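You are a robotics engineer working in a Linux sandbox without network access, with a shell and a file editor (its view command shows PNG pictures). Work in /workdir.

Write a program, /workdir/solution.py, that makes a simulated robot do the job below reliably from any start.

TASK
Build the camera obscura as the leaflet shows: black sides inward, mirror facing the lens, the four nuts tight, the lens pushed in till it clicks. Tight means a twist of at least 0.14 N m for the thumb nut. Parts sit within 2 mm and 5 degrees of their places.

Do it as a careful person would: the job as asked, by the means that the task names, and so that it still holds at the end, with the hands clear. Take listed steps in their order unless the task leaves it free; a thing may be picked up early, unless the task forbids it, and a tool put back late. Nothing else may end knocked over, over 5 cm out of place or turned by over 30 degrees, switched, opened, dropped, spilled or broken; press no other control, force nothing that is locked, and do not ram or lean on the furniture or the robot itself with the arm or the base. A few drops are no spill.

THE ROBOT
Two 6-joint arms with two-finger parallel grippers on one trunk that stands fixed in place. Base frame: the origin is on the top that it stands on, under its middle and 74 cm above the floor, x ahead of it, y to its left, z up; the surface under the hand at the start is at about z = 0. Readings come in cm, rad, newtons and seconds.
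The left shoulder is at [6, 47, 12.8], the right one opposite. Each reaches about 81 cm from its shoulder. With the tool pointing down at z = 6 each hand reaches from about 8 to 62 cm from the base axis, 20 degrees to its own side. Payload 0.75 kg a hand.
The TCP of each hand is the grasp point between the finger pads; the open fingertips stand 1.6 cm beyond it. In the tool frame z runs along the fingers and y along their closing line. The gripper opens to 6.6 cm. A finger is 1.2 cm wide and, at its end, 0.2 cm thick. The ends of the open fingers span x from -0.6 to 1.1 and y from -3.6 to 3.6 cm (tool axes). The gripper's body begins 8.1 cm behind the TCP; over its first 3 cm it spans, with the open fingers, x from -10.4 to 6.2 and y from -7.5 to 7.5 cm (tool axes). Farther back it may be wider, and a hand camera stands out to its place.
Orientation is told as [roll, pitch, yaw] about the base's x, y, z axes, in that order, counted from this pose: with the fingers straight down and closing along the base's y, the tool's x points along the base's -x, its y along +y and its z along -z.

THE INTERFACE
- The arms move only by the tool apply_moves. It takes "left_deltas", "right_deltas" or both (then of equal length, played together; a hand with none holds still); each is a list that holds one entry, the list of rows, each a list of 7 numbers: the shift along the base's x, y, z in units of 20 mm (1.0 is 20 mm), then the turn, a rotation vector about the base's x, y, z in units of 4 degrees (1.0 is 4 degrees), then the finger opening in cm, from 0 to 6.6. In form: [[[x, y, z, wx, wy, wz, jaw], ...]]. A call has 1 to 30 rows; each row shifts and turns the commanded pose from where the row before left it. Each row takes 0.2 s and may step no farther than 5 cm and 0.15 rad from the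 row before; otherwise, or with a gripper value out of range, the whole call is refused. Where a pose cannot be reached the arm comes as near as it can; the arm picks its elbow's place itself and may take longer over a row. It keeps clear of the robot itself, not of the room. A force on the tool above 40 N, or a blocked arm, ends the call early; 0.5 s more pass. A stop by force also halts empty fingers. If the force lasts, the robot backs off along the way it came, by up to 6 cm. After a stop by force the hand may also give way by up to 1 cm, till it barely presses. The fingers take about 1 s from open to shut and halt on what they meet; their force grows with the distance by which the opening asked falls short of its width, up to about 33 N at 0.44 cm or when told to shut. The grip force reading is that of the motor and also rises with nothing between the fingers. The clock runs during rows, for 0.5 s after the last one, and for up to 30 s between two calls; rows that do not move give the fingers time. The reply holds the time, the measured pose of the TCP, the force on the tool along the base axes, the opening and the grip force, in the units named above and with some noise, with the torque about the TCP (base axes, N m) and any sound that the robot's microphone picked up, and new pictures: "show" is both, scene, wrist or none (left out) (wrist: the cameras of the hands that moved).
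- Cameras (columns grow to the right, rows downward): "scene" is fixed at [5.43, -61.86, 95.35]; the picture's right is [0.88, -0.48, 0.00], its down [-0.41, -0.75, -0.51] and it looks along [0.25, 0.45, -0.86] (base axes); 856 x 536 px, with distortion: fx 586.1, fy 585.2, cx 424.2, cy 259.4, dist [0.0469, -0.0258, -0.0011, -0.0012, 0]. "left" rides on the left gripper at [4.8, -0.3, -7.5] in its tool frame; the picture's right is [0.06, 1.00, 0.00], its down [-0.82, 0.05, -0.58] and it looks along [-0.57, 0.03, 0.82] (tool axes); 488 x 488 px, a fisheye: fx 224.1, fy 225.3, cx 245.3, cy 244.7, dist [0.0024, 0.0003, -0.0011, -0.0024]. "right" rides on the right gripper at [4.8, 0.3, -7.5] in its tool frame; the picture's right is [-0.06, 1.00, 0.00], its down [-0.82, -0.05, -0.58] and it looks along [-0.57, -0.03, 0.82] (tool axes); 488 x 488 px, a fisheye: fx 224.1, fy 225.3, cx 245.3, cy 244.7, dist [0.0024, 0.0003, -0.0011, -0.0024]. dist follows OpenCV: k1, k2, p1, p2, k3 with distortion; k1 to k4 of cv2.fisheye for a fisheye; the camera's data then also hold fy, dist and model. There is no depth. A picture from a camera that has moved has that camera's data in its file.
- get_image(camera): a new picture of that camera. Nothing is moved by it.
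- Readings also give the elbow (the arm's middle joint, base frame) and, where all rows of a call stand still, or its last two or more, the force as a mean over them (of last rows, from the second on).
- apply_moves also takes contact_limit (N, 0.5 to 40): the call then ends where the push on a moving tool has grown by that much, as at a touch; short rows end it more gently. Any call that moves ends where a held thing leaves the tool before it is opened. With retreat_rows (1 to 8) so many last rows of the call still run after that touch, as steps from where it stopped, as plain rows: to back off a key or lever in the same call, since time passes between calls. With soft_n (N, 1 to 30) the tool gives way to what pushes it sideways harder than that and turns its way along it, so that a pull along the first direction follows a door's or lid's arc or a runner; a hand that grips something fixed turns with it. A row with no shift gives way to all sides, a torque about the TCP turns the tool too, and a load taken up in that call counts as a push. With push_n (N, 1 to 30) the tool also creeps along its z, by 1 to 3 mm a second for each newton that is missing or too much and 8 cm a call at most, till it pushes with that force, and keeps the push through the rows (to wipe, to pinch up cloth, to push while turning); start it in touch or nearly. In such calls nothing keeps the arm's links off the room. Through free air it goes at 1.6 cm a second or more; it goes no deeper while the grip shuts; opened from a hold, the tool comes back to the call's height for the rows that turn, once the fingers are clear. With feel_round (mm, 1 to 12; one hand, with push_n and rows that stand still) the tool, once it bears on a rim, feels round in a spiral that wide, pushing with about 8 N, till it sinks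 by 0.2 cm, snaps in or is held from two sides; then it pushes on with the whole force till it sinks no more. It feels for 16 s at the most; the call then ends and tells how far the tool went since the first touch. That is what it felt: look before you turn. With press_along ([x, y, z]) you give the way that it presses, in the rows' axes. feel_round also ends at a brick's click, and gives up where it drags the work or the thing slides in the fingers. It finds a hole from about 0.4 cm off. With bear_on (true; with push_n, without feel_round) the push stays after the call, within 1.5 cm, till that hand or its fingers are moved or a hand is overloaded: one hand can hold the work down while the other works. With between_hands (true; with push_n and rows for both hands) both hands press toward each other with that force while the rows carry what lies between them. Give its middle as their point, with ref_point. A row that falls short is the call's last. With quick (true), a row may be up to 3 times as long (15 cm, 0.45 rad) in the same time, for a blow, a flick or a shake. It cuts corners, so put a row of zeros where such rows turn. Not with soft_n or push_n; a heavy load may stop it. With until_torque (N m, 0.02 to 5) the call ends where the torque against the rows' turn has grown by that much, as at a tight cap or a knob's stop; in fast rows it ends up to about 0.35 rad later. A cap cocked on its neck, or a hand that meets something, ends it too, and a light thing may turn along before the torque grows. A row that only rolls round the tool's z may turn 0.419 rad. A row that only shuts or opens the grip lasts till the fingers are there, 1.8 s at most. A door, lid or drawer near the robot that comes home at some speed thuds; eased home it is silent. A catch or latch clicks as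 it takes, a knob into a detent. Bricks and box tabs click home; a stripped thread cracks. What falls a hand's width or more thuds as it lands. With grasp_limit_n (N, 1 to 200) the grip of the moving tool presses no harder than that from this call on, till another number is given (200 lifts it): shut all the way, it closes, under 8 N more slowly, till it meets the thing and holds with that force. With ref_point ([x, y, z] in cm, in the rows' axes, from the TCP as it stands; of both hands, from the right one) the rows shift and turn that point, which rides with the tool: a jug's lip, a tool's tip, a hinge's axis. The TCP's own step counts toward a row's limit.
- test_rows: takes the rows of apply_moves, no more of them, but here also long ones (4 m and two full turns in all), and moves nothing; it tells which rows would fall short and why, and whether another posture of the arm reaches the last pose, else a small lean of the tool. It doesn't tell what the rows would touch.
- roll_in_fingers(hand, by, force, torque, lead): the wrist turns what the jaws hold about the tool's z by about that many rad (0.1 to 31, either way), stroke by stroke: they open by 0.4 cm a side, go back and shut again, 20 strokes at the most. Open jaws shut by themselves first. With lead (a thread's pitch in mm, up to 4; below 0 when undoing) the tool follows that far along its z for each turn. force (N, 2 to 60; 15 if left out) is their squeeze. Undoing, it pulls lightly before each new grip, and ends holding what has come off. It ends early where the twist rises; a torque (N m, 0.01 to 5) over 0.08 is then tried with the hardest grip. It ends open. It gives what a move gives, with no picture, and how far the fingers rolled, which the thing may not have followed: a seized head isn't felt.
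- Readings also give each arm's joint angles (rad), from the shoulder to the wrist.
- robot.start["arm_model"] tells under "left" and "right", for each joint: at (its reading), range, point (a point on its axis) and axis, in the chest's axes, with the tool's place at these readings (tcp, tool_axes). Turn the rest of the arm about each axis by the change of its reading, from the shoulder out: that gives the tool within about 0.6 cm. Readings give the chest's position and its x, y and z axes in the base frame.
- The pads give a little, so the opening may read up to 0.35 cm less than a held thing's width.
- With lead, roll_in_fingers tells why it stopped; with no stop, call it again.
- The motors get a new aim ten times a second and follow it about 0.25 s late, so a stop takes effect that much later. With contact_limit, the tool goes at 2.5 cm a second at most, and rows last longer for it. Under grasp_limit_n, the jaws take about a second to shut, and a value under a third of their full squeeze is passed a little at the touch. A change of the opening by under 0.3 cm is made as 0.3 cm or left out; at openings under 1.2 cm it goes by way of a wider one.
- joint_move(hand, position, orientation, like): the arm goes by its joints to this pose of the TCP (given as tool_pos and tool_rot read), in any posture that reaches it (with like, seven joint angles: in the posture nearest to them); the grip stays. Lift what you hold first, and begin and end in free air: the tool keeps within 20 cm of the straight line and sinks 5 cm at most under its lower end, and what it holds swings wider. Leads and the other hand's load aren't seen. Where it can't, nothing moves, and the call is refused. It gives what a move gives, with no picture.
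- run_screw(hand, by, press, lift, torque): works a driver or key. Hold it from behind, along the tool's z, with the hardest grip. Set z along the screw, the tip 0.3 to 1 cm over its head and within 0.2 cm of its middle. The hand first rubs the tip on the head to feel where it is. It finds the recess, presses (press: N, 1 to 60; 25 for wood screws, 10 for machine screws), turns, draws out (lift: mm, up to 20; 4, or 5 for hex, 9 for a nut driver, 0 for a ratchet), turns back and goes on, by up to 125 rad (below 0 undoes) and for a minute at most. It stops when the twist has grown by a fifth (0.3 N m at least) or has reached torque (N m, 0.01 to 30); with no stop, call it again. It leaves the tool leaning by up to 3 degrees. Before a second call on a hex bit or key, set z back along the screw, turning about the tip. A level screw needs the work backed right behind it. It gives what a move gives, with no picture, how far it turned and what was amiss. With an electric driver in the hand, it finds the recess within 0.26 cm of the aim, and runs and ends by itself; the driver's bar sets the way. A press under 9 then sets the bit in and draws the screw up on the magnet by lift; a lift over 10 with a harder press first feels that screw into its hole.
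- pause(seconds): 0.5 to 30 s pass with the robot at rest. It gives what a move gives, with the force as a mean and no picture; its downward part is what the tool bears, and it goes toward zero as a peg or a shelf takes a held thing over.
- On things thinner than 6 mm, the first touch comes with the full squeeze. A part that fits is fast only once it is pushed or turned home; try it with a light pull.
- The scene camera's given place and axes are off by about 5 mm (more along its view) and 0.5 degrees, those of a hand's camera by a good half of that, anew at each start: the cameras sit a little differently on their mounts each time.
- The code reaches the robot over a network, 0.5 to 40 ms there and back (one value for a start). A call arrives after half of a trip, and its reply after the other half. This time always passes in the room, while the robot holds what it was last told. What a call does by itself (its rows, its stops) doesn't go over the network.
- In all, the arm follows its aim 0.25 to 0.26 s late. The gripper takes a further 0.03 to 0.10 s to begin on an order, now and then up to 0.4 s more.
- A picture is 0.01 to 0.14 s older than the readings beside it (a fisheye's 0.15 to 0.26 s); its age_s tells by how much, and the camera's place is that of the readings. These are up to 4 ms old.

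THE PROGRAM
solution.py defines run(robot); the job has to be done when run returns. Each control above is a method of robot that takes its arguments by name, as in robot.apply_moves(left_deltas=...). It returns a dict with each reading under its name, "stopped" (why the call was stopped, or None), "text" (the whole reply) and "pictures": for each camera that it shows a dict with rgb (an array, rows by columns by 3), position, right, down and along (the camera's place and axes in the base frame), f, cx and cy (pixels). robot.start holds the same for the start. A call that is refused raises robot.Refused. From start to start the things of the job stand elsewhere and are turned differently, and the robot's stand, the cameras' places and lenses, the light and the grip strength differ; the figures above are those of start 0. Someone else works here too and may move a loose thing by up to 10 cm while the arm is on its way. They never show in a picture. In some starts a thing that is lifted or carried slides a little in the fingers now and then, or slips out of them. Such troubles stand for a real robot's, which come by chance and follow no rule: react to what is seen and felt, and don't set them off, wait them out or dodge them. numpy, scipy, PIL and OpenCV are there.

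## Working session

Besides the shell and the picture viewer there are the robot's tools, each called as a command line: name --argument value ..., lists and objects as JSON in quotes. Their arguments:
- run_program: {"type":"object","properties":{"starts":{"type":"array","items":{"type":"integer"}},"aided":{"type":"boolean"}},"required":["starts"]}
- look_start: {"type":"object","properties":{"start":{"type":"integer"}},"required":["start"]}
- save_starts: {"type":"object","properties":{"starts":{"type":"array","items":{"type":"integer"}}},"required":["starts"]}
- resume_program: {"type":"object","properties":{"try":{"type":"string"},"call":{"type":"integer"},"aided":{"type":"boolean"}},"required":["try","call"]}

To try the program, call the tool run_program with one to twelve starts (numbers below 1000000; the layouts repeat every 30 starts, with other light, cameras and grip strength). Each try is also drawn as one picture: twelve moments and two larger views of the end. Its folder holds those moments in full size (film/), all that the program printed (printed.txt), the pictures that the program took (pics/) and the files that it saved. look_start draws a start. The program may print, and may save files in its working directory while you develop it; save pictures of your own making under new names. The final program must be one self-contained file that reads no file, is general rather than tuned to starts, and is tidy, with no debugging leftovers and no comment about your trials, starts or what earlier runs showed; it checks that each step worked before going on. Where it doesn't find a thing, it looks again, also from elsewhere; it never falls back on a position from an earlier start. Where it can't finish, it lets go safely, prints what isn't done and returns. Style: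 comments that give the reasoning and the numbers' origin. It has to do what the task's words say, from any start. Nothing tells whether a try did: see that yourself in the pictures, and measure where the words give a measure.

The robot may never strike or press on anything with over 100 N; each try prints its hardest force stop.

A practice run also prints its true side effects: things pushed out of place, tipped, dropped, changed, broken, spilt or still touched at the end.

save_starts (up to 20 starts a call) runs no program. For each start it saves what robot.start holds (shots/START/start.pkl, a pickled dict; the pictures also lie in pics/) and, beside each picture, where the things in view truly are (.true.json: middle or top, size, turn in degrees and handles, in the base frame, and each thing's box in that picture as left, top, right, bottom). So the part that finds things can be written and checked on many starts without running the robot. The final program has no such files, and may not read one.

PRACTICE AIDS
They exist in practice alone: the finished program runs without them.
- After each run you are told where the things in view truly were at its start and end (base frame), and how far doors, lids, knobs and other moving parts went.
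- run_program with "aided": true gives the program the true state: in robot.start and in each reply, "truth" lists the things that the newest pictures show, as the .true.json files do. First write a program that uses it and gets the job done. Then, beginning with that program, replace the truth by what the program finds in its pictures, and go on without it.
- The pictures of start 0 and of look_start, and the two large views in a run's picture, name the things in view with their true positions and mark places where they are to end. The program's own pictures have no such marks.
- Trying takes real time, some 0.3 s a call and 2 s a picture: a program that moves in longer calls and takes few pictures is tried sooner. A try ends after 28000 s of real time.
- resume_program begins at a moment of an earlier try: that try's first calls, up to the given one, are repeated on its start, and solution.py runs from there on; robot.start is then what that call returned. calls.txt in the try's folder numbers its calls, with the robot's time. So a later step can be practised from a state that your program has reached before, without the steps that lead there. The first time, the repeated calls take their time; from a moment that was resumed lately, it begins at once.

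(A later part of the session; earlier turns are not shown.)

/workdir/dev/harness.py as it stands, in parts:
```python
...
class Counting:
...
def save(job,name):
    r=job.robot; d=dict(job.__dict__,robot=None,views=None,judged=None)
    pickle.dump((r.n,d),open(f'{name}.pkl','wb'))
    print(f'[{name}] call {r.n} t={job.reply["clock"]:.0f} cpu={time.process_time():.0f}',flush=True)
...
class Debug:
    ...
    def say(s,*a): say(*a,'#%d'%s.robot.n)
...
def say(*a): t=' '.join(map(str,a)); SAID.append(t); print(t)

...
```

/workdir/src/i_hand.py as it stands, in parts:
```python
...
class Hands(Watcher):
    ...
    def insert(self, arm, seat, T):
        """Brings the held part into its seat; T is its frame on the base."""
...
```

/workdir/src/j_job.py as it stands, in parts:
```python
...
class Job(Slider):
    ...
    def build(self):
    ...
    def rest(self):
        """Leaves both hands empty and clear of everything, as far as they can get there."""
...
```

```bash
cd /workdir; grep -h "^\[" runs/052_start21/log.txt runs/058_start*/log.txt | head -20; du -sh runs; df -h . | tail -1; cat > dev/stub_main.py <<'EOF'
import os; os.environ['OPENBLAS_NUM_THREADS']='1'
import sys; sys.path.insert(0,'/workdir/dev')
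from harness import *
from j_job import *
class J(Job,Debug): pass
@quiet
def run(robot):
    job=J(Counting(robot))
    try:
        job.build(); say('BUILT',job.reply['clock'])
    except (Stuck,Trouble,robot.Refused) as reason:
        print(traceback.format_exc()); save(job,'fail'); say('STOPPED',reason,len(job.open_seats),job.reply['clock'])
    job.rest()
EOF
sed -i "s/print('\\\\n'.join(SAID)\[-600:\])/print('\\\\n'.join(SAID)[-200:])/" dev/harness.py; grep -n "SAID)" dev/harness.py; cp dev/stub_main.py solution.py
```

```text
[survey] call 24 t=106 cpu=49
[step0] call 48 t=183 cpu=61
[step1] call 180 t=464 cpu=85
[step2] call 243 t=587 cpu=94
[step3] call 272 t=641 cpu=98
[step4] call 316 t=730 cpu=105
[step5] call 344 t=796 cpu=113
[survey] call 25 t=110 cpu=60
[fail] call 198 t=537 cpu=104
[fail] call 43 t=234 cpu=90
[survey] call 24 t=106 cpu=57
[plate] call 242 t=583 cpu=103
[nuts] call 425 t=880 cpu=112
[survey] call 27 t=126 cpu=62
[board] call 122 t=348 cpu=81
[fail] call 122 t=348 cpu=82
[survey] call 30 t=163 cpu=74
[board] call 119 t=352 cpu=91
[survey] call 24 t=108 cpu=57
[plate] call 233 t=590 cpu=108
5.3G	runs
/dev/vda        252G  7.0G   75G   9% /
81:            print('\n'.join(SAID)[-200:])
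```

run_program --starts '[48,51,41,35,53,36,45,47,50,39,30,58]' --aided true

```text
start 48: the program ran to its end; ended at 2164 s after 1107 calls; force stops 1, the hardest at 45 N; side effects: none; picture: runs/062_start48/film.png
truly, at the start (base frame, cm): camera base middle [20.2, 9.3, 5.5], turned 1.0 degrees; mirror block middle [19.4, -30.7, 3.1], turned -88.0 degrees; grooved post middle [41.1, 26.8, 4.0], turned 87.0 degrees; grooved post middle [46.3, 30.2, 4.0], turned -71.0 degrees; grooved post middle [46.5, 44.5, 4.0], turned -107.0 degrees; grooved post middle [33.3, 31.2, 4.0], turned 92.0 degrees; side panel middle [21.8, 28.5, 4.6], turned -94.0 degrees; side panel middle [32.7, 20.5, 4.6], turned -88.0 degrees; end panel middle [28.3, 39.6, 4.6], turned -52.0 degrees; lens board middle [10.4, 32.5, 4.6], turned -120.0 degrees; top plate middle [26.2, -11.3, 1.4], turned 12.0 degrees; frosted screen middle [60.4, -32.4, 0.7], turned -169.0 degrees; viewing hood middle [44.1, -20.1, 2.8], turned 72.0 degrees; thumb nut middle [32.9, 50.7, 0.6], turned 65.0 degrees; thumb nut middle [38.9, 1.6, 0.6], turned -131.0 degrees; thumb nut middle [37.3, 10.8, 0.6], turned 77.0 degrees
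truly, at the end (base frame, cm): camera base middle [15.5, 4.4, 5.5], turned -15.0 degrees; grooved post middle [7.5, 2.1, 5.4], turned -15.0 degrees; grooved post middle [9.7, 10.4, 5.4], turned -105.0 degrees; grooved post middle [23.6, 6.8, 5.4], turned 165.0 degrees; grooved post middle [21.4, -1.6, 5.4], turned 75.0 degrees; side panel middle [14.5, 0.2, 5.6], turned -15.0 degrees; end panel middle [22.5, 2.7, 5.6], turned 76.0 degrees; lens board middle [8.1, 6.4, 5.6], turned -105.0 degrees; top plate middle [15.5, 4.4, 10.8], turned -15.0 degrees; frosted screen middle [17.4, 3.9, 10.9], turned -105.0 degrees; viewing hood middle [17.4, 3.8, 12.9], turned -15.0 degrees; thumb nut middle [23.6, 6.8, 10.8], turned 157.0 degrees; thumb nut middle [9.7, 10.4, 10.8], turned -64.0 degrees; thumb nut middle [7.4, 2.1, 10.8], turned 141.0 degrees; thumb nut middle [21.4, -1.5, 10.8], turned 146.0 degrees; lens barrel middle [6.3, 6.9, 5.6], turned 76.0 degrees
34 -0.02 -31 h -0.01 #1076
heard: snap #1096
lens l 45 True  0.83 seen 0.85 p6 0.43 -2 p10 0.07 -12 p14 0.05 -19 p18 0.04 -22 p22 -0.50 -20 h -0.45 #1100
 ?0.69 [0 1 0] [ 0  0 -1] 0.0 t90
BUILT 2150.1

start 51: the program ran to its end; ended at 1799 s after 917 calls; force stops 0; side effects: none; picture: runs/062_start51/film.png
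truly, at the start (base frame, cm): camera base middle [17.4, 3.7, 5.5], turned 94.0 degrees; mirror block middle [25.8, -42.9, 3.1], turned -45.0 degrees; grooved post middle [42.7, 18.1, 4.0], turned 17.0 degrees; grooved post middle [47.8, 30.8, 4.0], turned 152.0 degrees; grooved post middle [54.8, 25.6, 4.0], turned 124.0 degrees; grooved post middle [35.8, 15.3, 4.0], turned 41.0 degrees; side panel middle [23.3, 22.6, 4.6], turned -103.0 degrees; side panel middle [33.9, 25.4, 4.6], turned -84.0 degrees; end panel middle [36.2, 39.6, 4.6], turned -110.0 degrees; lens board middle [23.8, 37.6, 4.6], turned -123.0 degrees; top plate middle [16.3, -19.6, 1.4], turned -160.0 degrees; frosted screen middle [52.7, -41.5, 0.7], turned 100.0 degrees; viewing hood middle [37.8, 4.9, 2.8], turned 78.0 degrees; thumb nut middle [60.0, 30.2, 0.6], turned 123.0 degrees; thumb nut middle [30.3, -3.0, 0.6], turned 1.0 degrees; thumb nut middle [39.1, -7.6, 0.6], turned -122.0 degrees
truly, at the end (base frame, cm): camera base middle [21.5, 8.0, 5.5], turned 86.0 degrees; grooved post middle [17.6, 15.5, 5.4], turned -94.0 degrees; grooved post middle [25.4, 0.5, 5.4], turned 86.0 degrees; grooved post middle [16.8, 1.1, 5.4], turned -4.0 degrees; grooved post middle [26.2, 14.9, 5.4], turned 176.0 degrees; side panel middle [17.2, 8.3, 5.6], turned -94.0 degrees; side panel middle [25.8, 7.7, 5.6], turned 87.0 degrees; lens board middle [21.1, 0.3, 5.6], turned -4.0 degrees; top plate middle [21.5, 8.0, 10.8], turned 86.0 degrees; frosted screen middle [21.6, 9.9, 10.9], turned 86.0 degrees; viewing hood middle [21.6, 9.9, 12.9], turned 86.0 degrees; thumb nut middle [17.7, 15.5, 10.8], turned 108.0 degrees; thumb nut middle [26.3, 14.9, 10.8], turned -39.0 degrees; thumb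 nut middle [25.3, 0.6, 10.8], turned 127.0 degrees; thumb nut middle [16.7, 1.1, 10.8], turned -146.0 degrees; lens barrel middle [21.0, -1.6, 5.6], turned -11.0 degrees
?0.75 [0 0 0] [0 0 0] 0.0 t0
heard: snap #907
lens r 48 True  0.74 seen 0.81 p6 0.74 -9 p10 0.60 -8 p14 0.36 -10 p18 -0.00 -15 p22 -0.17 -27 h -0.04 #911
 ?0.72 [0 0 0] [ 0 -1  0] 0.0 t91
BUILT 1792.3

start 41: the program ran to its end; ended at 351 s after 159 calls; force stops 7, the hardest at 52 N; side effects: none; picture: runs/062_start41/film.png
truly, at the start (base frame, cm): camera base middle [25.6, 3.8, 5.5], turned -9.0 degrees; mirror block middle [18.1, -28.9, 3.1], turned -91.0 degrees; grooved post middle [47.3, 5.7, 4.0], turned -33.0 degrees; grooved post middle [47.2, 30.7, 4.0], turned -141.0 degrees; grooved post middle [8.3, 9.7, 4.0], turned 28.0 degrees; grooved post middle [11.2, 26.6, 4.0], turned -64.0 degrees; side panel middle [25.8, 25.3, 4.6], turned -97.0 degrees; side panel middle [35.2, 22.6, 4.6], turned -82.0 degrees; end panel middle [37.2, 37.6, 4.6], turned -81.0 degrees; lens board middle [20.4, 37.7, 4.6], turned -102.0 degrees; top plate middle [33.5, -25.9, 1.4], turned -177.0 degrees; frosted screen middle [44.7, -40.0, 0.7], turned 22.0 degrees; viewing hood middle [48.3, -7.8, 2.8], turned -98.0 degrees; thumb nut middle [44.9, -17.2, 0.6], turned -105.0 degrees; thumb nut middle [13.3, -15.7, 0.6], turned -120.0 degrees; thumb nut middle [24.2, -12.7, 0.6], turned -24.0 degrees
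truly, at the end (base frame, cm): camera base middle [23.4, 0.2, 5.5], turned -9.0 degrees; mirror block middle [18.3, -32.5, 2.7], turned -88.0 degrees; grooved post middle [47.3, 5.7, 4.0], turned -33.0 degrees; grooved post middle [47.2, 30.7, 4.0], turned -141.0 degrees; grooved post middle [8.3, 9.7, 4.0], turned 28.0 degrees; grooved post middle [11.2, 26.6, 4.0], turned -64.0 degrees; side panel middle [25.8, 25.3, 4.6], turned -97.0 degrees; side panel middle [35.2, 22.6, 4.6], turned -82.0 degrees; end panel middle [37.2, 37.6, 4.6], turned -81.0 degrees; lens board middle [20.4, 37.7, 4.6], turned -102.0 degrees; top plate middle [33.5, -25.9, 1.4], turned -177.0 degrees; frosted screen middle [44.7, -40.0, 0.7], turned 22.0 degrees; viewing hood middle [48.3, -7.8, 2.8], turned -98.0 degrees; thumb nut middle [44.9, -17.2, 0.6], turned -105.0 degrees; thumb nut middle [24.2, -12.7, 0.6], turned -24.0 degrees; thumb nut middle [41.1, 5.9, 0.6], turned -57.0 degrees
BLE the mirror block does not go into its seat #141
TROUBLE the mirror block is lost #154
LOST mirror block [ 18. -29.   3.] #154
STOPPED there is no way to bring the mirror block to its seat 17 342.5

start 35: the program ran to its end; ended at 1557 s after 792 calls; force stops 0; side effects: none; picture: runs/062_start35/film.png
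truly, at the start (base frame, cm): camera base middle [29.6, 13.7, 5.5], turned -87.0 degrees; mirror block middle [14.7, -25.6, 3.1], turned -61.0 degrees; grooved post middle [17.1, 10.6, 4.0], turned -107.0 degrees; grooved post middle [52.3, 33.6, 4.0], turned 150.0 degrees; grooved post middle [21.7, 51.6, 4.0], turned -136.0 degrees; grooved post middle [7.0, 29.9, 1.1], turned -148.0 degrees; side panel middle [14.7, 27.4, 4.6], turned -108.0 degrees; side panel middle [39.1, 31.6, 4.6], turned -78.0 degrees; end panel middle [29.7, 34.1, 4.6], turned -109.0 degrees; lens board middle [24.7, 44.4, 4.6], turned -99.0 degrees; top plate middle [26.2, -12.7, 1.4], turned -11.0 degrees; frosted screen middle [42.3, -24.1, 0.7], turned 179.0 degrees; viewing hood middle [67.5, -24.9, 2.8], turned -65.0 degrees; thumb nut middle [47.2, 21.6, 0.6], turned 15.0 degrees; thumb nut middle [50.1, -4.1, 0.6], turned 56.0 degrees; thumb nut middle [61.0, 38.7, 0.6], turned -28.0 degrees
truly, at the end (base frame, cm): camera base middle [27.1, 17.6, 5.5], turned -102.0 degrees; grooved post middle [21.4, 11.5, 5.4], turned -13.0 degrees; grooved post middle [32.9, 23.7, 5.4], turned 166.0 degrees; grooved post middle [29.8, 9.7, 5.4], turned 168.0 degrees; side panel middle [31.3, 16.7, 5.6], turned 78.0 degrees; side panel middle [22.9, 18.4, 5.6], turned -102.0 degrees; end panel middle [25.7, 10.6, 5.6], turned -12.0 degrees; lens board middle [28.8, 25.1, 5.6], turned 168.0 degrees; top plate middle [27.1, 17.6, 10.8], turned -103.0 degrees; frosted screen middle [26.7, 15.7, 10.9], turned 77.0 degrees; viewing hood middle [67.5, -24.9, 2.8], turned -65.0 degrees; thumb nut middle [24.4, 25.6, 10.8], turned 111.0 degrees; thumb nut middle [21.4, 11.5, 10.8], turned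 -44.0 degrees; thumb nut middle [32.9, 23.7, 10.8], turned -10.0 degrees; thumb nut middle [29.8, 9.6, 10.8], turned -160.0 degrees; lens barrel middle [53.2, -20.8, 2.6], turned 29.0 degrees
8 [-5 -3  2] [ 0 -1  0] -0.0 t0
relay scre r [18. -4.  1.] #768
scre l 1 True  0.05 seen -0.03 h -0.04 #786
 ?0.87 [0 0 0] [0 0 0] 0.0 t0
STOPPED there is no way to bring the hood to its seat 2 1550.2

start 53: the program ran to its end; ended at 364 s after 162 calls; force stops 3, the hardest at 45 N; side effects: none; picture: runs/062_start53/film.png
truly, at the start (base frame, cm): camera base middle [24.9, -12.8, 5.5], turned -177.0 degrees; mirror block middle [24.6, -49.6, 3.1], turned -82.0 degrees; grooved post middle [58.4, 23.5, 4.0], turned -153.0 degrees; grooved post middle [40.8, -10.9, 4.0], turned -116.0 degrees; grooved post middle [49.8, 8.8, 4.0], turned 146.0 degrees; grooved post middle [65.5, 18.9, 4.0], turned -84.0 degrees; side panel middle [25.9, 12.7, 4.6], turned -56.0 degrees; side panel middle [42.0, 10.6, 4.6], turned -69.0 degrees; end panel middle [30.1, 26.3, 4.6], turned -97.0 degrees; lens board middle [12.7, 23.0, 4.6], turned -59.0 degrees; top plate middle [35.1, -33.3, 1.4], turned 42.0 degrees; frosted screen middle [4.4, -28.8, 0.7], turned -172.0 degrees; viewing hood middle [54.3, -47.1, 2.8], turned -152.0 degrees; thumb nut middle [42.6, 25.6, 0.6], turned 131.0 degrees; thumb nut middle [39.5, -16.2, 0.6], turned 96.0 degrees; thumb nut middle [46.9, -8.5, 0.6], turned 163.0 degrees
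truly, at the end (base frame, cm): camera base middle [18.5, 1.6, 5.5], turned 160.0 degrees; mirror block middle [22.7, -45.5, 2.7], turned -174.0 degrees; grooved post middle [58.4, 23.5, 4.0], turned -153.0 degrees; grooved post middle [40.8, -10.9, 4.0], turned -116.0 degrees; grooved post middle [49.8, 8.8, 4.0], turned 146.0 degrees; grooved post middle [65.5, 18.9, 4.0], turned -84.0 degrees; side panel middle [25.9, 12.7, 4.6], turned -56.0 degrees; side panel middle [42.0, 10.6, 4.6], turned -69.0 degrees; end panel middle [30.1, 26.3, 4.6], turned -97.0 degrees; lens board middle [12.7, 23.0, 4.6], turned -59.0 degrees; top plate middle [35.1, -33.3, 1.4], turned 42.0 degrees; frosted screen middle [4.4, -28.8, 0.7], turned -172.0 degrees; viewing hood middle [54.3, -47.1, 2.8], turned -152.0 degrees; thumb nut middle [42.6, 25.6, 0.6], turned 131.0 degrees; thumb nut middle [39.5, -16.2, 0.6], turned 96.0 degrees; thumb nut middle [46.9, -8.5, 0.6], turned 163.0 degrees
BLE the mirror block does not go into its seat #146
TROUBLE the mirror block is lost #158
LOST mirror block [ 24. -50.   3.] #158
STOPPED there is no way to bring the mirror block to its seat 17 355.6

start 36: the program ran to its end; ended at 472 s after 229 calls; force stops 0; side effects: obscura mirror is still touched; picture: runs/062_start36/film.png
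truly, at the start (base frame, cm): camera base middle [21.1, 21.5, 5.5], turned 61.0 degrees; mirror block middle [25.4, -22.6, 3.1], turned -98.0 degrees; grooved post middle [37.7, 28.0, 4.0], turned -172.0 degrees; grooved post middle [43.0, 64.2, 4.0], turned -109.0 degrees; grooved post middle [39.7, 22.1, 4.0], turned -142.0 degrees; grooved post middle [30.7, 46.4, 4.0], turned 35.0 degrees; side panel middle [24.2, 42.5, 4.6], turned -98.0 degrees; side panel middle [35.5, 38.1, 4.6], turned -88.0 degrees; end panel middle [41.0, 51.7, 4.6], turned -68.0 degrees; lens board middle [27.5, 54.3, 4.6], turned -82.0 degrees; top plate middle [23.5, -5.3, 1.4], turned 91.0 degrees; frosted screen middle [41.3, -25.3, 0.7], turned -27.0 degrees; viewing hood middle [51.1, -11.7, 2.8], turned 92.0 degrees; thumb nut middle [50.3, 37.5, 0.6], turned 34.0 degrees; thumb nut middle [41.9, 12.0, 0.6], turned -132.0 degrees; thumb nut middle [50.0, 20.3, 0.6], turned 33.0 degrees
truly, at the end (base frame, cm): camera base middle [16.1, 4.8, 5.5], turned -168.0 degrees; mirror block middle [29.6, 48.0, 27.0], turned -65.0 degrees; grooved post middle [37.7, 28.0, 4.0], turned -172.0 degrees; grooved post middle [43.0, 64.2, 4.0], turned -109.0 degrees; grooved post middle [39.7, 22.1, 4.0], turned -142.0 degrees; grooved post middle [30.7, 46.4, 4.0], turned 35.0 degrees; side panel middle [24.2, 42.5, 4.6], turned -98.0 degrees; side panel middle [35.5, 38.1, 4.6], turned -88.0 degrees; end panel middle [41.0, 51.7, 4.6], turned -68.0 degrees; lens board middle [27.5, 54.3, 4.6], turned -82.0 degrees; top plate middle [36.6, -50.2, 1.4], turned 0.0 degrees; frosted screen middle [41.3, -25.3, 0.7], turned -27.0 degrees; viewing hood middle [51.1, -11.7, 2.8], turned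 92.0 degrees; thumb nut middle [41.9, 12.0, 0.6], turned -132.0 degrees; thumb nut middle [50.0, 20.3, 0.6], turned 33.0 degrees; thumb nut middle [46.3, 7.5, 0.6], turned 63.0 degrees
 is out of reach #226
TROUBLE a pose is out of reach #226
TROUBLE a pose is out of reach #226
TROUBLE a pose is out of reach #226
TROUBLE a pose is out of reach #226
STOPPED too many setbacks 17 461.4

start 45: the program ran to its end; ended at 2011 s after 1009 calls; force stops 0; side effects: none; picture: runs/062_start45/film.png
truly, at the start (base frame, cm): camera base middle [38.2, -10.9, 5.5], turned -84.0 degrees; mirror block middle [22.0, -42.5, 3.1], turned -111.0 degrees; grooved post middle [47.1, 6.1, 4.0], turned -177.0 degrees; grooved post middle [51.8, 28.0, 4.0], turned 12.0 degrees; grooved post middle [24.8, -9.2, 4.0], turned 27.0 degrees; grooved post middle [37.1, 39.1, 4.0], turned 125.0 degrees; side panel middle [24.9, 15.1, 4.6], turned -114.0 degrees; side panel middle [36.3, 15.1, 4.6], turned -110.0 degrees; end panel middle [48.2, 20.9, 4.6], turned -76.0 degrees; lens board middle [14.9, 26.4, 4.6], turned -94.0 degrees; top plate middle [39.4, -33.6, 1.4], turned 56.0 degrees; frosted screen middle [7.9, -22.9, 0.7], turned -96.0 degrees; viewing hood middle [22.0, -19.5, 2.8], turned -31.0 degrees; thumb nut middle [18.6, -3.2, 0.6], turned -63.0 degrees; thumb nut middle [59.0, -33.6, 0.6], turned 106.0 degrees; thumb nut middle [57.1, -41.3, 0.6], turned -23.0 degrees
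truly, at the end (base frame, cm): camera base middle [24.4, -1.3, 5.5], turned -21.0 degrees; grooved post middle [16.1, -2.8, 5.4], turned -21.0 degrees; grooved post middle [19.2, 5.3, 5.4], turned -111.0 degrees; grooved post middle [29.5, -8.0, 5.4], turned 69.0 degrees; grooved post middle [32.7, 0.1, 5.4], turned 158.0 degrees; side panel middle [22.9, -5.3, 5.6], turned -21.0 degrees; side panel middle [26.0, 2.7, 5.6], turned 159.0 degrees; lens board middle [17.2, 1.4, 5.6], turned -111.0 degrees; top plate middle [24.4, -1.3, 10.8], turned -22.0 degrees; frosted screen middle [26.3, -2.1, 10.9], turned -112.0 degrees; viewing hood middle [26.4, -2.1, 12.9], turned -22.0 degrees; thumb nut middle [19.3, 5.3, 10.8], turned 7.0 degrees; thumb nut middle [16.1, -2.7, 10.8], turned 98.0 degrees; thumb nut middle [29.5, -7.9, 10.8], turned -171.0 degrees; thumb nut middle [32.7, 0.1, 10.8], turned 14.0 degrees; lens barrel middle [15.4, 2.1, 5.6], turned 72.0 degrees
4 #976
heard: snap #997
lens r 35 True  1.16 0.81 seen 0.95 p6 0.47 -4 p10 0.44 -18 p14 0.40 -24 p18 0.38 -20 p22 0.37 -23 p26 -0.22 -23 h -0.14 #1001
 ?0.67 [ 0 -1  0] [ 1 -1  0] 0.0 t91
BUILT 1999.3

start 47: the program ran to its end; ended at 908 s after 396 calls; force stops 0; side effects: none; picture: runs/062_start47/film.png
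truly, at the start (base frame, cm): camera base middle [31.7, -8.8, 5.5], turned -93.0 degrees; mirror block middle [31.3, -50.8, 3.1], turned -111.0 degrees; grooved post middle [56.9, 26.4, 4.0], turned 114.0 degrees; grooved post middle [46.2, -7.0, 4.0], turned 127.0 degrees; grooved post middle [32.0, 24.2, 4.0], turned 22.0 degrees; grooved post middle [25.8, 31.1, 4.0], turned 27.0 degrees; side panel middle [26.3, 17.0, 4.6], turned -74.0 degrees; side panel middle [36.6, 11.6, 4.6], turned -78.0 degrees; end panel middle [42.7, 28.5, 4.6], turned -77.0 degrees; lens board middle [11.7, 27.9, 4.6], turned -105.0 degrees; top plate middle [18.5, -30.8, 1.4], turned 61.0 degrees; frosted screen middle [38.8, -60.9, 0.7], turned -100.0 degrees; viewing hood middle [45.1, -26.5, 2.8], turned -141.0 degrees; thumb nut middle [24.5, 5.9, 0.6], turned -135.0 degrees; thumb nut middle [36.4, -28.6, 0.6], turned -47.0 degrees; thumb nut middle [17.1, -10.0, 0.6], turned 157.0 degrees
truly, at the end (base frame, cm): camera base middle [22.1, 2.6, 5.5], turned -30.0 degrees; mirror block middle [23.8, 1.7, 4.9], turned -30.0 degrees; grooved post middle [30.5, 2.8, 5.4], turned 151.0 degrees; grooved post middle [26.2, -4.7, 5.4], turned 150.0 degrees; grooved post middle [13.7, 2.4, 5.4], turned -28.0 degrees; grooved post middle [17.9, 10.0, 5.4], turned -119.0 degrees; side panel middle [24.1, 6.4, 5.6], turned 150.0 degrees; side panel middle [19.9, -1.1, 5.6], turned -30.0 degrees; end panel middle [38.1, 30.2, 1.4], turned -94.0 degrees; lens board middle [11.7, 27.9, 4.6], turned -105.0 degrees; top plate middle [18.5, -30.8, 1.4], turned 61.0 degrees; frosted screen middle [38.8, -60.9, 0.7], turned -100.0 degrees; viewing hood middle [45.1, -26.5, 2.8], turned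 -141.0 degrees; thumb nut middle [36.4, -28.6, 0.6], turned -47.0 degrees; thumb nut middle [17.1, -10.0, 0.6], turned 157.0 degrees; thumb nut middle [49.6, 9.0, 0.6], turned 164.0 degrees
n 6.90 h 6.65 #370
TROUBLE a straight move is out of reach #372
TROUBLE the end panel is lost #384
LOST end panel [43. 29.  5.] #384
STOPPED there is no way to bring the end panel to its seat 10 901.7

start 50: the program ran to its end; ended at 1863 s after 919 calls; force stops 0; side effects: none; picture: runs/062_start50/film.png
truly, at the start (base frame, cm): camera base middle [34.8, -7.9, 5.5], turned -83.0 degrees; mirror block middle [31.6, -53.5, 3.1], turned -43.0 degrees; grooved post middle [49.0, -19.9, 4.0], turned 35.0 degrees; grooved post middle [41.9, 35.5, 4.0], turned -145.0 degrees; grooved post middle [33.5, 7.8, 4.0], turned 116.0 degrees; grooved post middle [14.4, 30.8, 4.0], turned 82.0 degrees; side panel middle [24.7, 14.2, 4.6], turned -84.0 degrees; side panel middle [42.1, 14.3, 4.6], turned -62.0 degrees; end panel middle [36.2, 28.2, 4.6], turned -66.0 degrees; lens board middle [25.4, 26.0, 4.6], turned -92.0 degrees; top plate middle [20.8, -31.5, 1.4], turned -108.0 degrees; frosted screen middle [53.7, -40.2, 0.7], turned -4.0 degrees; viewing hood middle [41.5, -27.8, 2.8], turned -96.0 degrees; thumb nut middle [47.1, 28.6, 0.6], turned -53.0 degrees; thumb nut middle [14.1, -13.7, 0.6], turned -105.0 degrees; thumb nut middle [21.8, 1.7, 0.6], turned 85.0 degrees
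truly, at the end (base frame, cm): camera base middle [20.8, -1.5, 5.5], turned 170.0 degrees; grooved post middle [27.1, -7.0, 5.4], turned 81.0 degrees; grooved post middle [14.5, 4.0, 5.4], turned -101.0 degrees; grooved post middle [12.9, -4.5, 5.4], turned -10.0 degrees; side panel middle [20.0, -5.8, 5.6], turned -10.0 degrees; end panel middle [13.7, -0.2, 5.6], turned -100.0 degrees; top plate middle [20.7, -1.6, 10.8], turned 169.0 degrees; frosted screen middle [18.8, -1.2, 10.9], turned 80.0 degrees; viewing hood middle [18.8, -1.2, 12.9], turned 170.0 degrees; thumb nut middle [14.5, 4.0, 10.8], turned 20.0 degrees; thumb nut middle [28.7, 1.4, 10.8], turned -48.0 degrees; thumb nut middle [12.9, -4.4, 10.8], turned 158.0 degrees; thumb nut middle [27.1, -7.1, 10.8], turned -164.0 degrees; lens barrel middle [30.2, -3.2, 5.6], turned -100.0 degrees; lens cradle middle [45.2, -45.5, 0.9], turned -106.0 degrees; slotted holder middle [36.2, 28.2, 1.1], turned -66.0 degrees
70
 ?0.70 [0 0 0] [0 0 0] -0.1 t0
heard: snap #909
lens r 52 True  1.04 0.82 seen 0.79 p6 0.10 -8 p10 0.04 -20 p14 0.01 -22 p18 -0.10 -21 h -0.09 #913
 ?0.76 [-1  0  0] [ 1 -1  0] 0.0 t91
BUILT 1855.0

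start 39: the program ran to its end; ended at 1919 s after 1016 calls; force stops 1, the hardest at 42 N; side effects: none; picture: runs/062_start39/film.png
truly, at the start (base frame, cm): camera base middle [35.0, -13.0, 5.5], turned -13.0 degrees; mirror block middle [25.2, -53.4, 3.1], turned -67.0 degrees; grooved post middle [41.6, 7.4, 4.0], turned -27.0 degrees; grooved post middle [38.2, 37.8, 4.0], turned 64.0 degrees; grooved post middle [42.8, 28.3, 4.0], turned 82.0 degrees; grooved post middle [39.7, -0.6, 4.0], turned 19.0 degrees; side panel middle [15.0, 3.2, 4.6], turned -83.0 degrees; side panel middle [29.4, 9.3, 4.6], turned -67.0 degrees; end panel middle [32.9, 26.4, 4.6], turned -111.0 degrees; lens board middle [11.4, 27.9, 4.6], turned -77.0 degrees; top plate middle [23.4, -33.7, 1.4], turned 45.0 degrees; frosted screen middle [67.7, -44.6, 0.7], turned 36.0 degrees; viewing hood middle [44.4, -39.2, 2.8], turned 49.0 degrees; thumb nut middle [43.8, 13.0, 0.6], turned 2.0 degrees; thumb nut middle [12.2, -7.3, 0.6], turned -3.0 degrees; thumb nut middle [50.0, -21.0, 0.6], turned -157.0 degrees
truly, at the end (base frame, cm): camera base middle [22.8, -10.3, 5.5], turned -161.0 degrees; grooved post middle [17.3, -16.7, 5.4], turned 17.0 degrees; grooved post middle [31.0, -12.0, 5.4], turned 109.0 degrees; grooved post middle [28.2, -3.9, 5.4], turned -161.0 degrees; grooved post middle [14.5, -8.5, 5.4], turned -71.0 degrees; side panel middle [24.2, -14.4, 5.6], turned 19.0 degrees; side panel middle [21.4, -6.2, 5.6], turned -161.0 degrees; top plate middle [22.7, -10.3, 10.8], turned -161.0 degrees; frosted screen middle [20.9, -10.9, 10.9], turned -161.0 degrees; viewing hood middle [20.8, -10.8, 12.9], turned -161.0 degrees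; thumb nut middle [28.2, -4.0, 10.8], turned -87.0 degrees; thumb nut middle [30.9, -12.1, 10.8], turned 127.0 degrees; thumb nut middle [17.3, -16.7, 10.8], turned -58.0 degrees; thumb nut middle [14.6, -8.6, 10.8], turned -84.0 degrees; lens barrel middle [31.8, -7.2, 5.6], turned -71.0 degrees; lens cradle middle [40.5, -50.4, 0.9], turned -128.0 degrees
 0.80 0.08 seen 0.09 h 0.06 #973
 ?0.73 [0 0 0] [0 0 0] -0.1 t0
heard: snap #1006
lens r 65 True  0.65 seen 0.73 p6 0.17 -12 p10 0.01 -23 h 0.04 #1010
 ?0.82 [-1  0 -1] [ 0 -1  0] 0.0 t91
BUILT 1910.8

start 30: the program ran to its end; ended at 407 s after 114 calls; force stops 0; side effects: optics bench crock was pushed out of place; picture: runs/062_start30/film.png
truly, at the start (base frame, cm): camera base middle [25.4, -7.8, 5.5], turned -3.0 degrees; mirror block middle [30.5, -53.0, 3.1], turned -109.0 degrees; grooved post middle [55.8, 18.9, 4.0], turned -66.0 degrees; grooved post middle [19.7, 12.7, 4.0], turned -174.0 degrees; grooved post middle [37.1, 32.0, 4.0], turned -128.0 degrees; grooved post middle [32.2, 18.8, 4.0], turned -178.0 degrees; side panel middle [27.5, 11.8, 4.6], turned -102.0 degrees; side panel middle [39.4, 11.5, 4.6], turned -65.0 degrees; end panel middle [30.4, 29.8, 4.6], turned -99.0 degrees; lens board middle [16.6, 20.3, 4.6], turned -80.0 degrees; top plate middle [21.8, -32.9, 1.4], turned -11.0 degrees; frosted screen middle [59.4, -44.5, 0.7], turned -105.0 degrees; viewing hood middle [44.3, -26.4, 2.8], turned 35.0 degrees; thumb nut middle [36.9, 24.7, 0.6], turned 29.0 degrees; thumb nut middle [35.1, -35.2, 0.6], turned 101.0 degrees; thumb nut middle [43.6, -15.5, 0.6], turned -164.0 degrees
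truly, at the end (base frame, cm): camera base middle [22.0, -2.8, 5.5], turned 8.0 degrees; mirror block middle [29.3, -2.9, 5.2], turned 19.0 degrees; grooved post middle [55.8, 18.9, 4.0], turned -66.0 degrees; grooved post middle [19.7, 12.7, 4.0], turned -174.0 degrees; grooved post middle [37.1, 32.0, 4.0], turned -128.0 degrees; grooved post middle [32.2, 18.8, 4.0], turned -178.0 degrees; side panel middle [27.5, 11.8, 4.6], turned -102.0 degrees; side panel middle [39.4, 11.5, 4.6], turned -65.0 degrees; end panel middle [30.4, 29.8, 4.6], turned -99.0 degrees; lens board middle [16.6, 20.3, 4.6], turned -80.0 degrees; top plate middle [21.8, -32.9, 1.4], turned -11.0 degrees; frosted screen middle [59.4, -44.5, 0.7], turned -105.0 degrees; viewing hood middle [44.3, -26.4, 2.8], turned 35.0 degrees; thumb nut middle [36.9, 24.7, 0.6], turned 29.0 degrees; thumb nut middle [35.1, -35.2, 0.6], turned 101.0 degrees; thumb nut middle [43.6, -15.5, 0.6], turned -164.0 degrees
  4] [0 1 0] 0.5 t0
 ?0.44 [-1 -1  4] [1 1 0] 0.5 t12
 ?0.43 [-1  0  4] [0 1 0] 0.3 t7
TROUBLE the mirror block is lost #87
LOST mirror block [23. -3.  5.] #89
STOPPED not found: mirror block 17 398.6

start 58: the program ran to its end; ended at 1888 s after 971 calls; force stops 0; side effects: none; picture: runs/062_start58/film.png
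truly, at the start (base frame, cm): camera base middle [42.3, 1.7, 5.5], turned 81.0 degrees; mirror block middle [20.8, -34.3, 3.1], turned -97.0 degrees; grooved post middle [22.3, 6.0, 4.0], turned -113.0 degrees; grooved post middle [37.3, 20.1, 4.0], turned 27.0 degrees; grooved post middle [62.6, 21.7, 4.0], turned 112.0 degrees; grooved post middle [50.3, 47.7, 4.0], turned 94.0 degrees; side panel middle [11.3, 15.1, 4.6], turned -74.0 degrees; side panel middle [29.1, 28.9, 4.6], turned -58.0 degrees; end panel middle [37.7, 44.6, 4.6], turned -59.0 degrees; lens board middle [15.7, 33.8, 4.6], turned -114.0 degrees; top plate middle [21.7, -18.5, 1.4], turned -130.0 degrees; frosted screen middle [36.4, -45.0, 0.7], turned -78.0 degrees; viewing hood middle [37.8, -25.1, 2.8], turned -1.0 degrees; thumb nut middle [16.6, 5.1, 0.6], turned 11.0 degrees; thumb nut middle [43.2, 15.8, 0.6], turned -148.0 degrees; thumb nut middle [25.7, -3.8, 0.6], turned -79.0 degrees
truly, at the end (base frame, cm): camera base middle [29.6, 13.5, 5.5], turned 132.0 degrees; grooved post middle [27.9, 21.8, 5.4], turned -138.0 degrees; grooved post middle [21.5, 15.9, 5.4], turned -48.0 degrees; grooved post middle [31.2, 5.3, 5.4], turned 42.0 degrees; side panel middle [26.4, 10.6, 5.6], turned -48.0 degrees; top plate middle [29.6, 13.5, 10.8], turned 132.0 degrees; frosted screen middle [28.2, 15.0, 10.9], turned 41.0 degrees; viewing hood middle [27.8, 14.6, 13.2], turned 131.0 degrees; thumb nut middle [27.9, 21.7, 10.8], turned -23.0 degrees; thumb nut middle [37.6, 11.1, 10.8], turned 122.0 degrees; thumb nut middle [21.5, 16.0, 10.8], turned 129.0 degrees; thumb nut middle [31.3, 5.3, 10.8], turned -26.0 degrees; lens barrel middle [36.0, 6.4, 5.6], turned -138.0 degrees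; slotted holder middle [37.8, 44.6, 1.1], turned -58.0 degrees; slotted holder middle [29.0, 28.9, 1.1], turned -58.0 degrees; slotted holder middle [16.4, 33.4, 1.1], turned -114.0 degrees
0.69 [0 0 1] [-2  0  0] 0.0 t2
heard: snap #961
lens r 51 True  0.75 seen 0.76 p6 0.13 -4 p10 0.02 -12 p14 0.01 -16 p18 -0.04 -19 p22 -0.21 -21 h -0.01 #965
 ?0.78 [0 0 0] [1 0 0] 0.0 t90
BUILT 1881.0
```

```bash
cd /workdir; ls; ls runs | tail -20; wc -l src/*.py
```

```text
a.png
b.png
backup
dev
pics
runs
shots
solution.py
src
start0
060_start20
060_start23
060_start25
060_start26
060_start27
060_start28
060_start29
061_start23
062_start30
062_start35
062_start36
062_start39
062_start41
062_start45
062_start47
062_start48
062_start50
062_start51
062_start53
062_start58
    82 src/a_geo.py
   113 src/b_arm.py
   243 src/c_shapes.py
   223 src/d_vision.py
   267 src/e_find.py
   284 src/f_rig.py
    91 src/g_survey.py
   270 src/h_plan.py
   567 src/i_hand.py
   330 src/j_job.py
  2470 total
```

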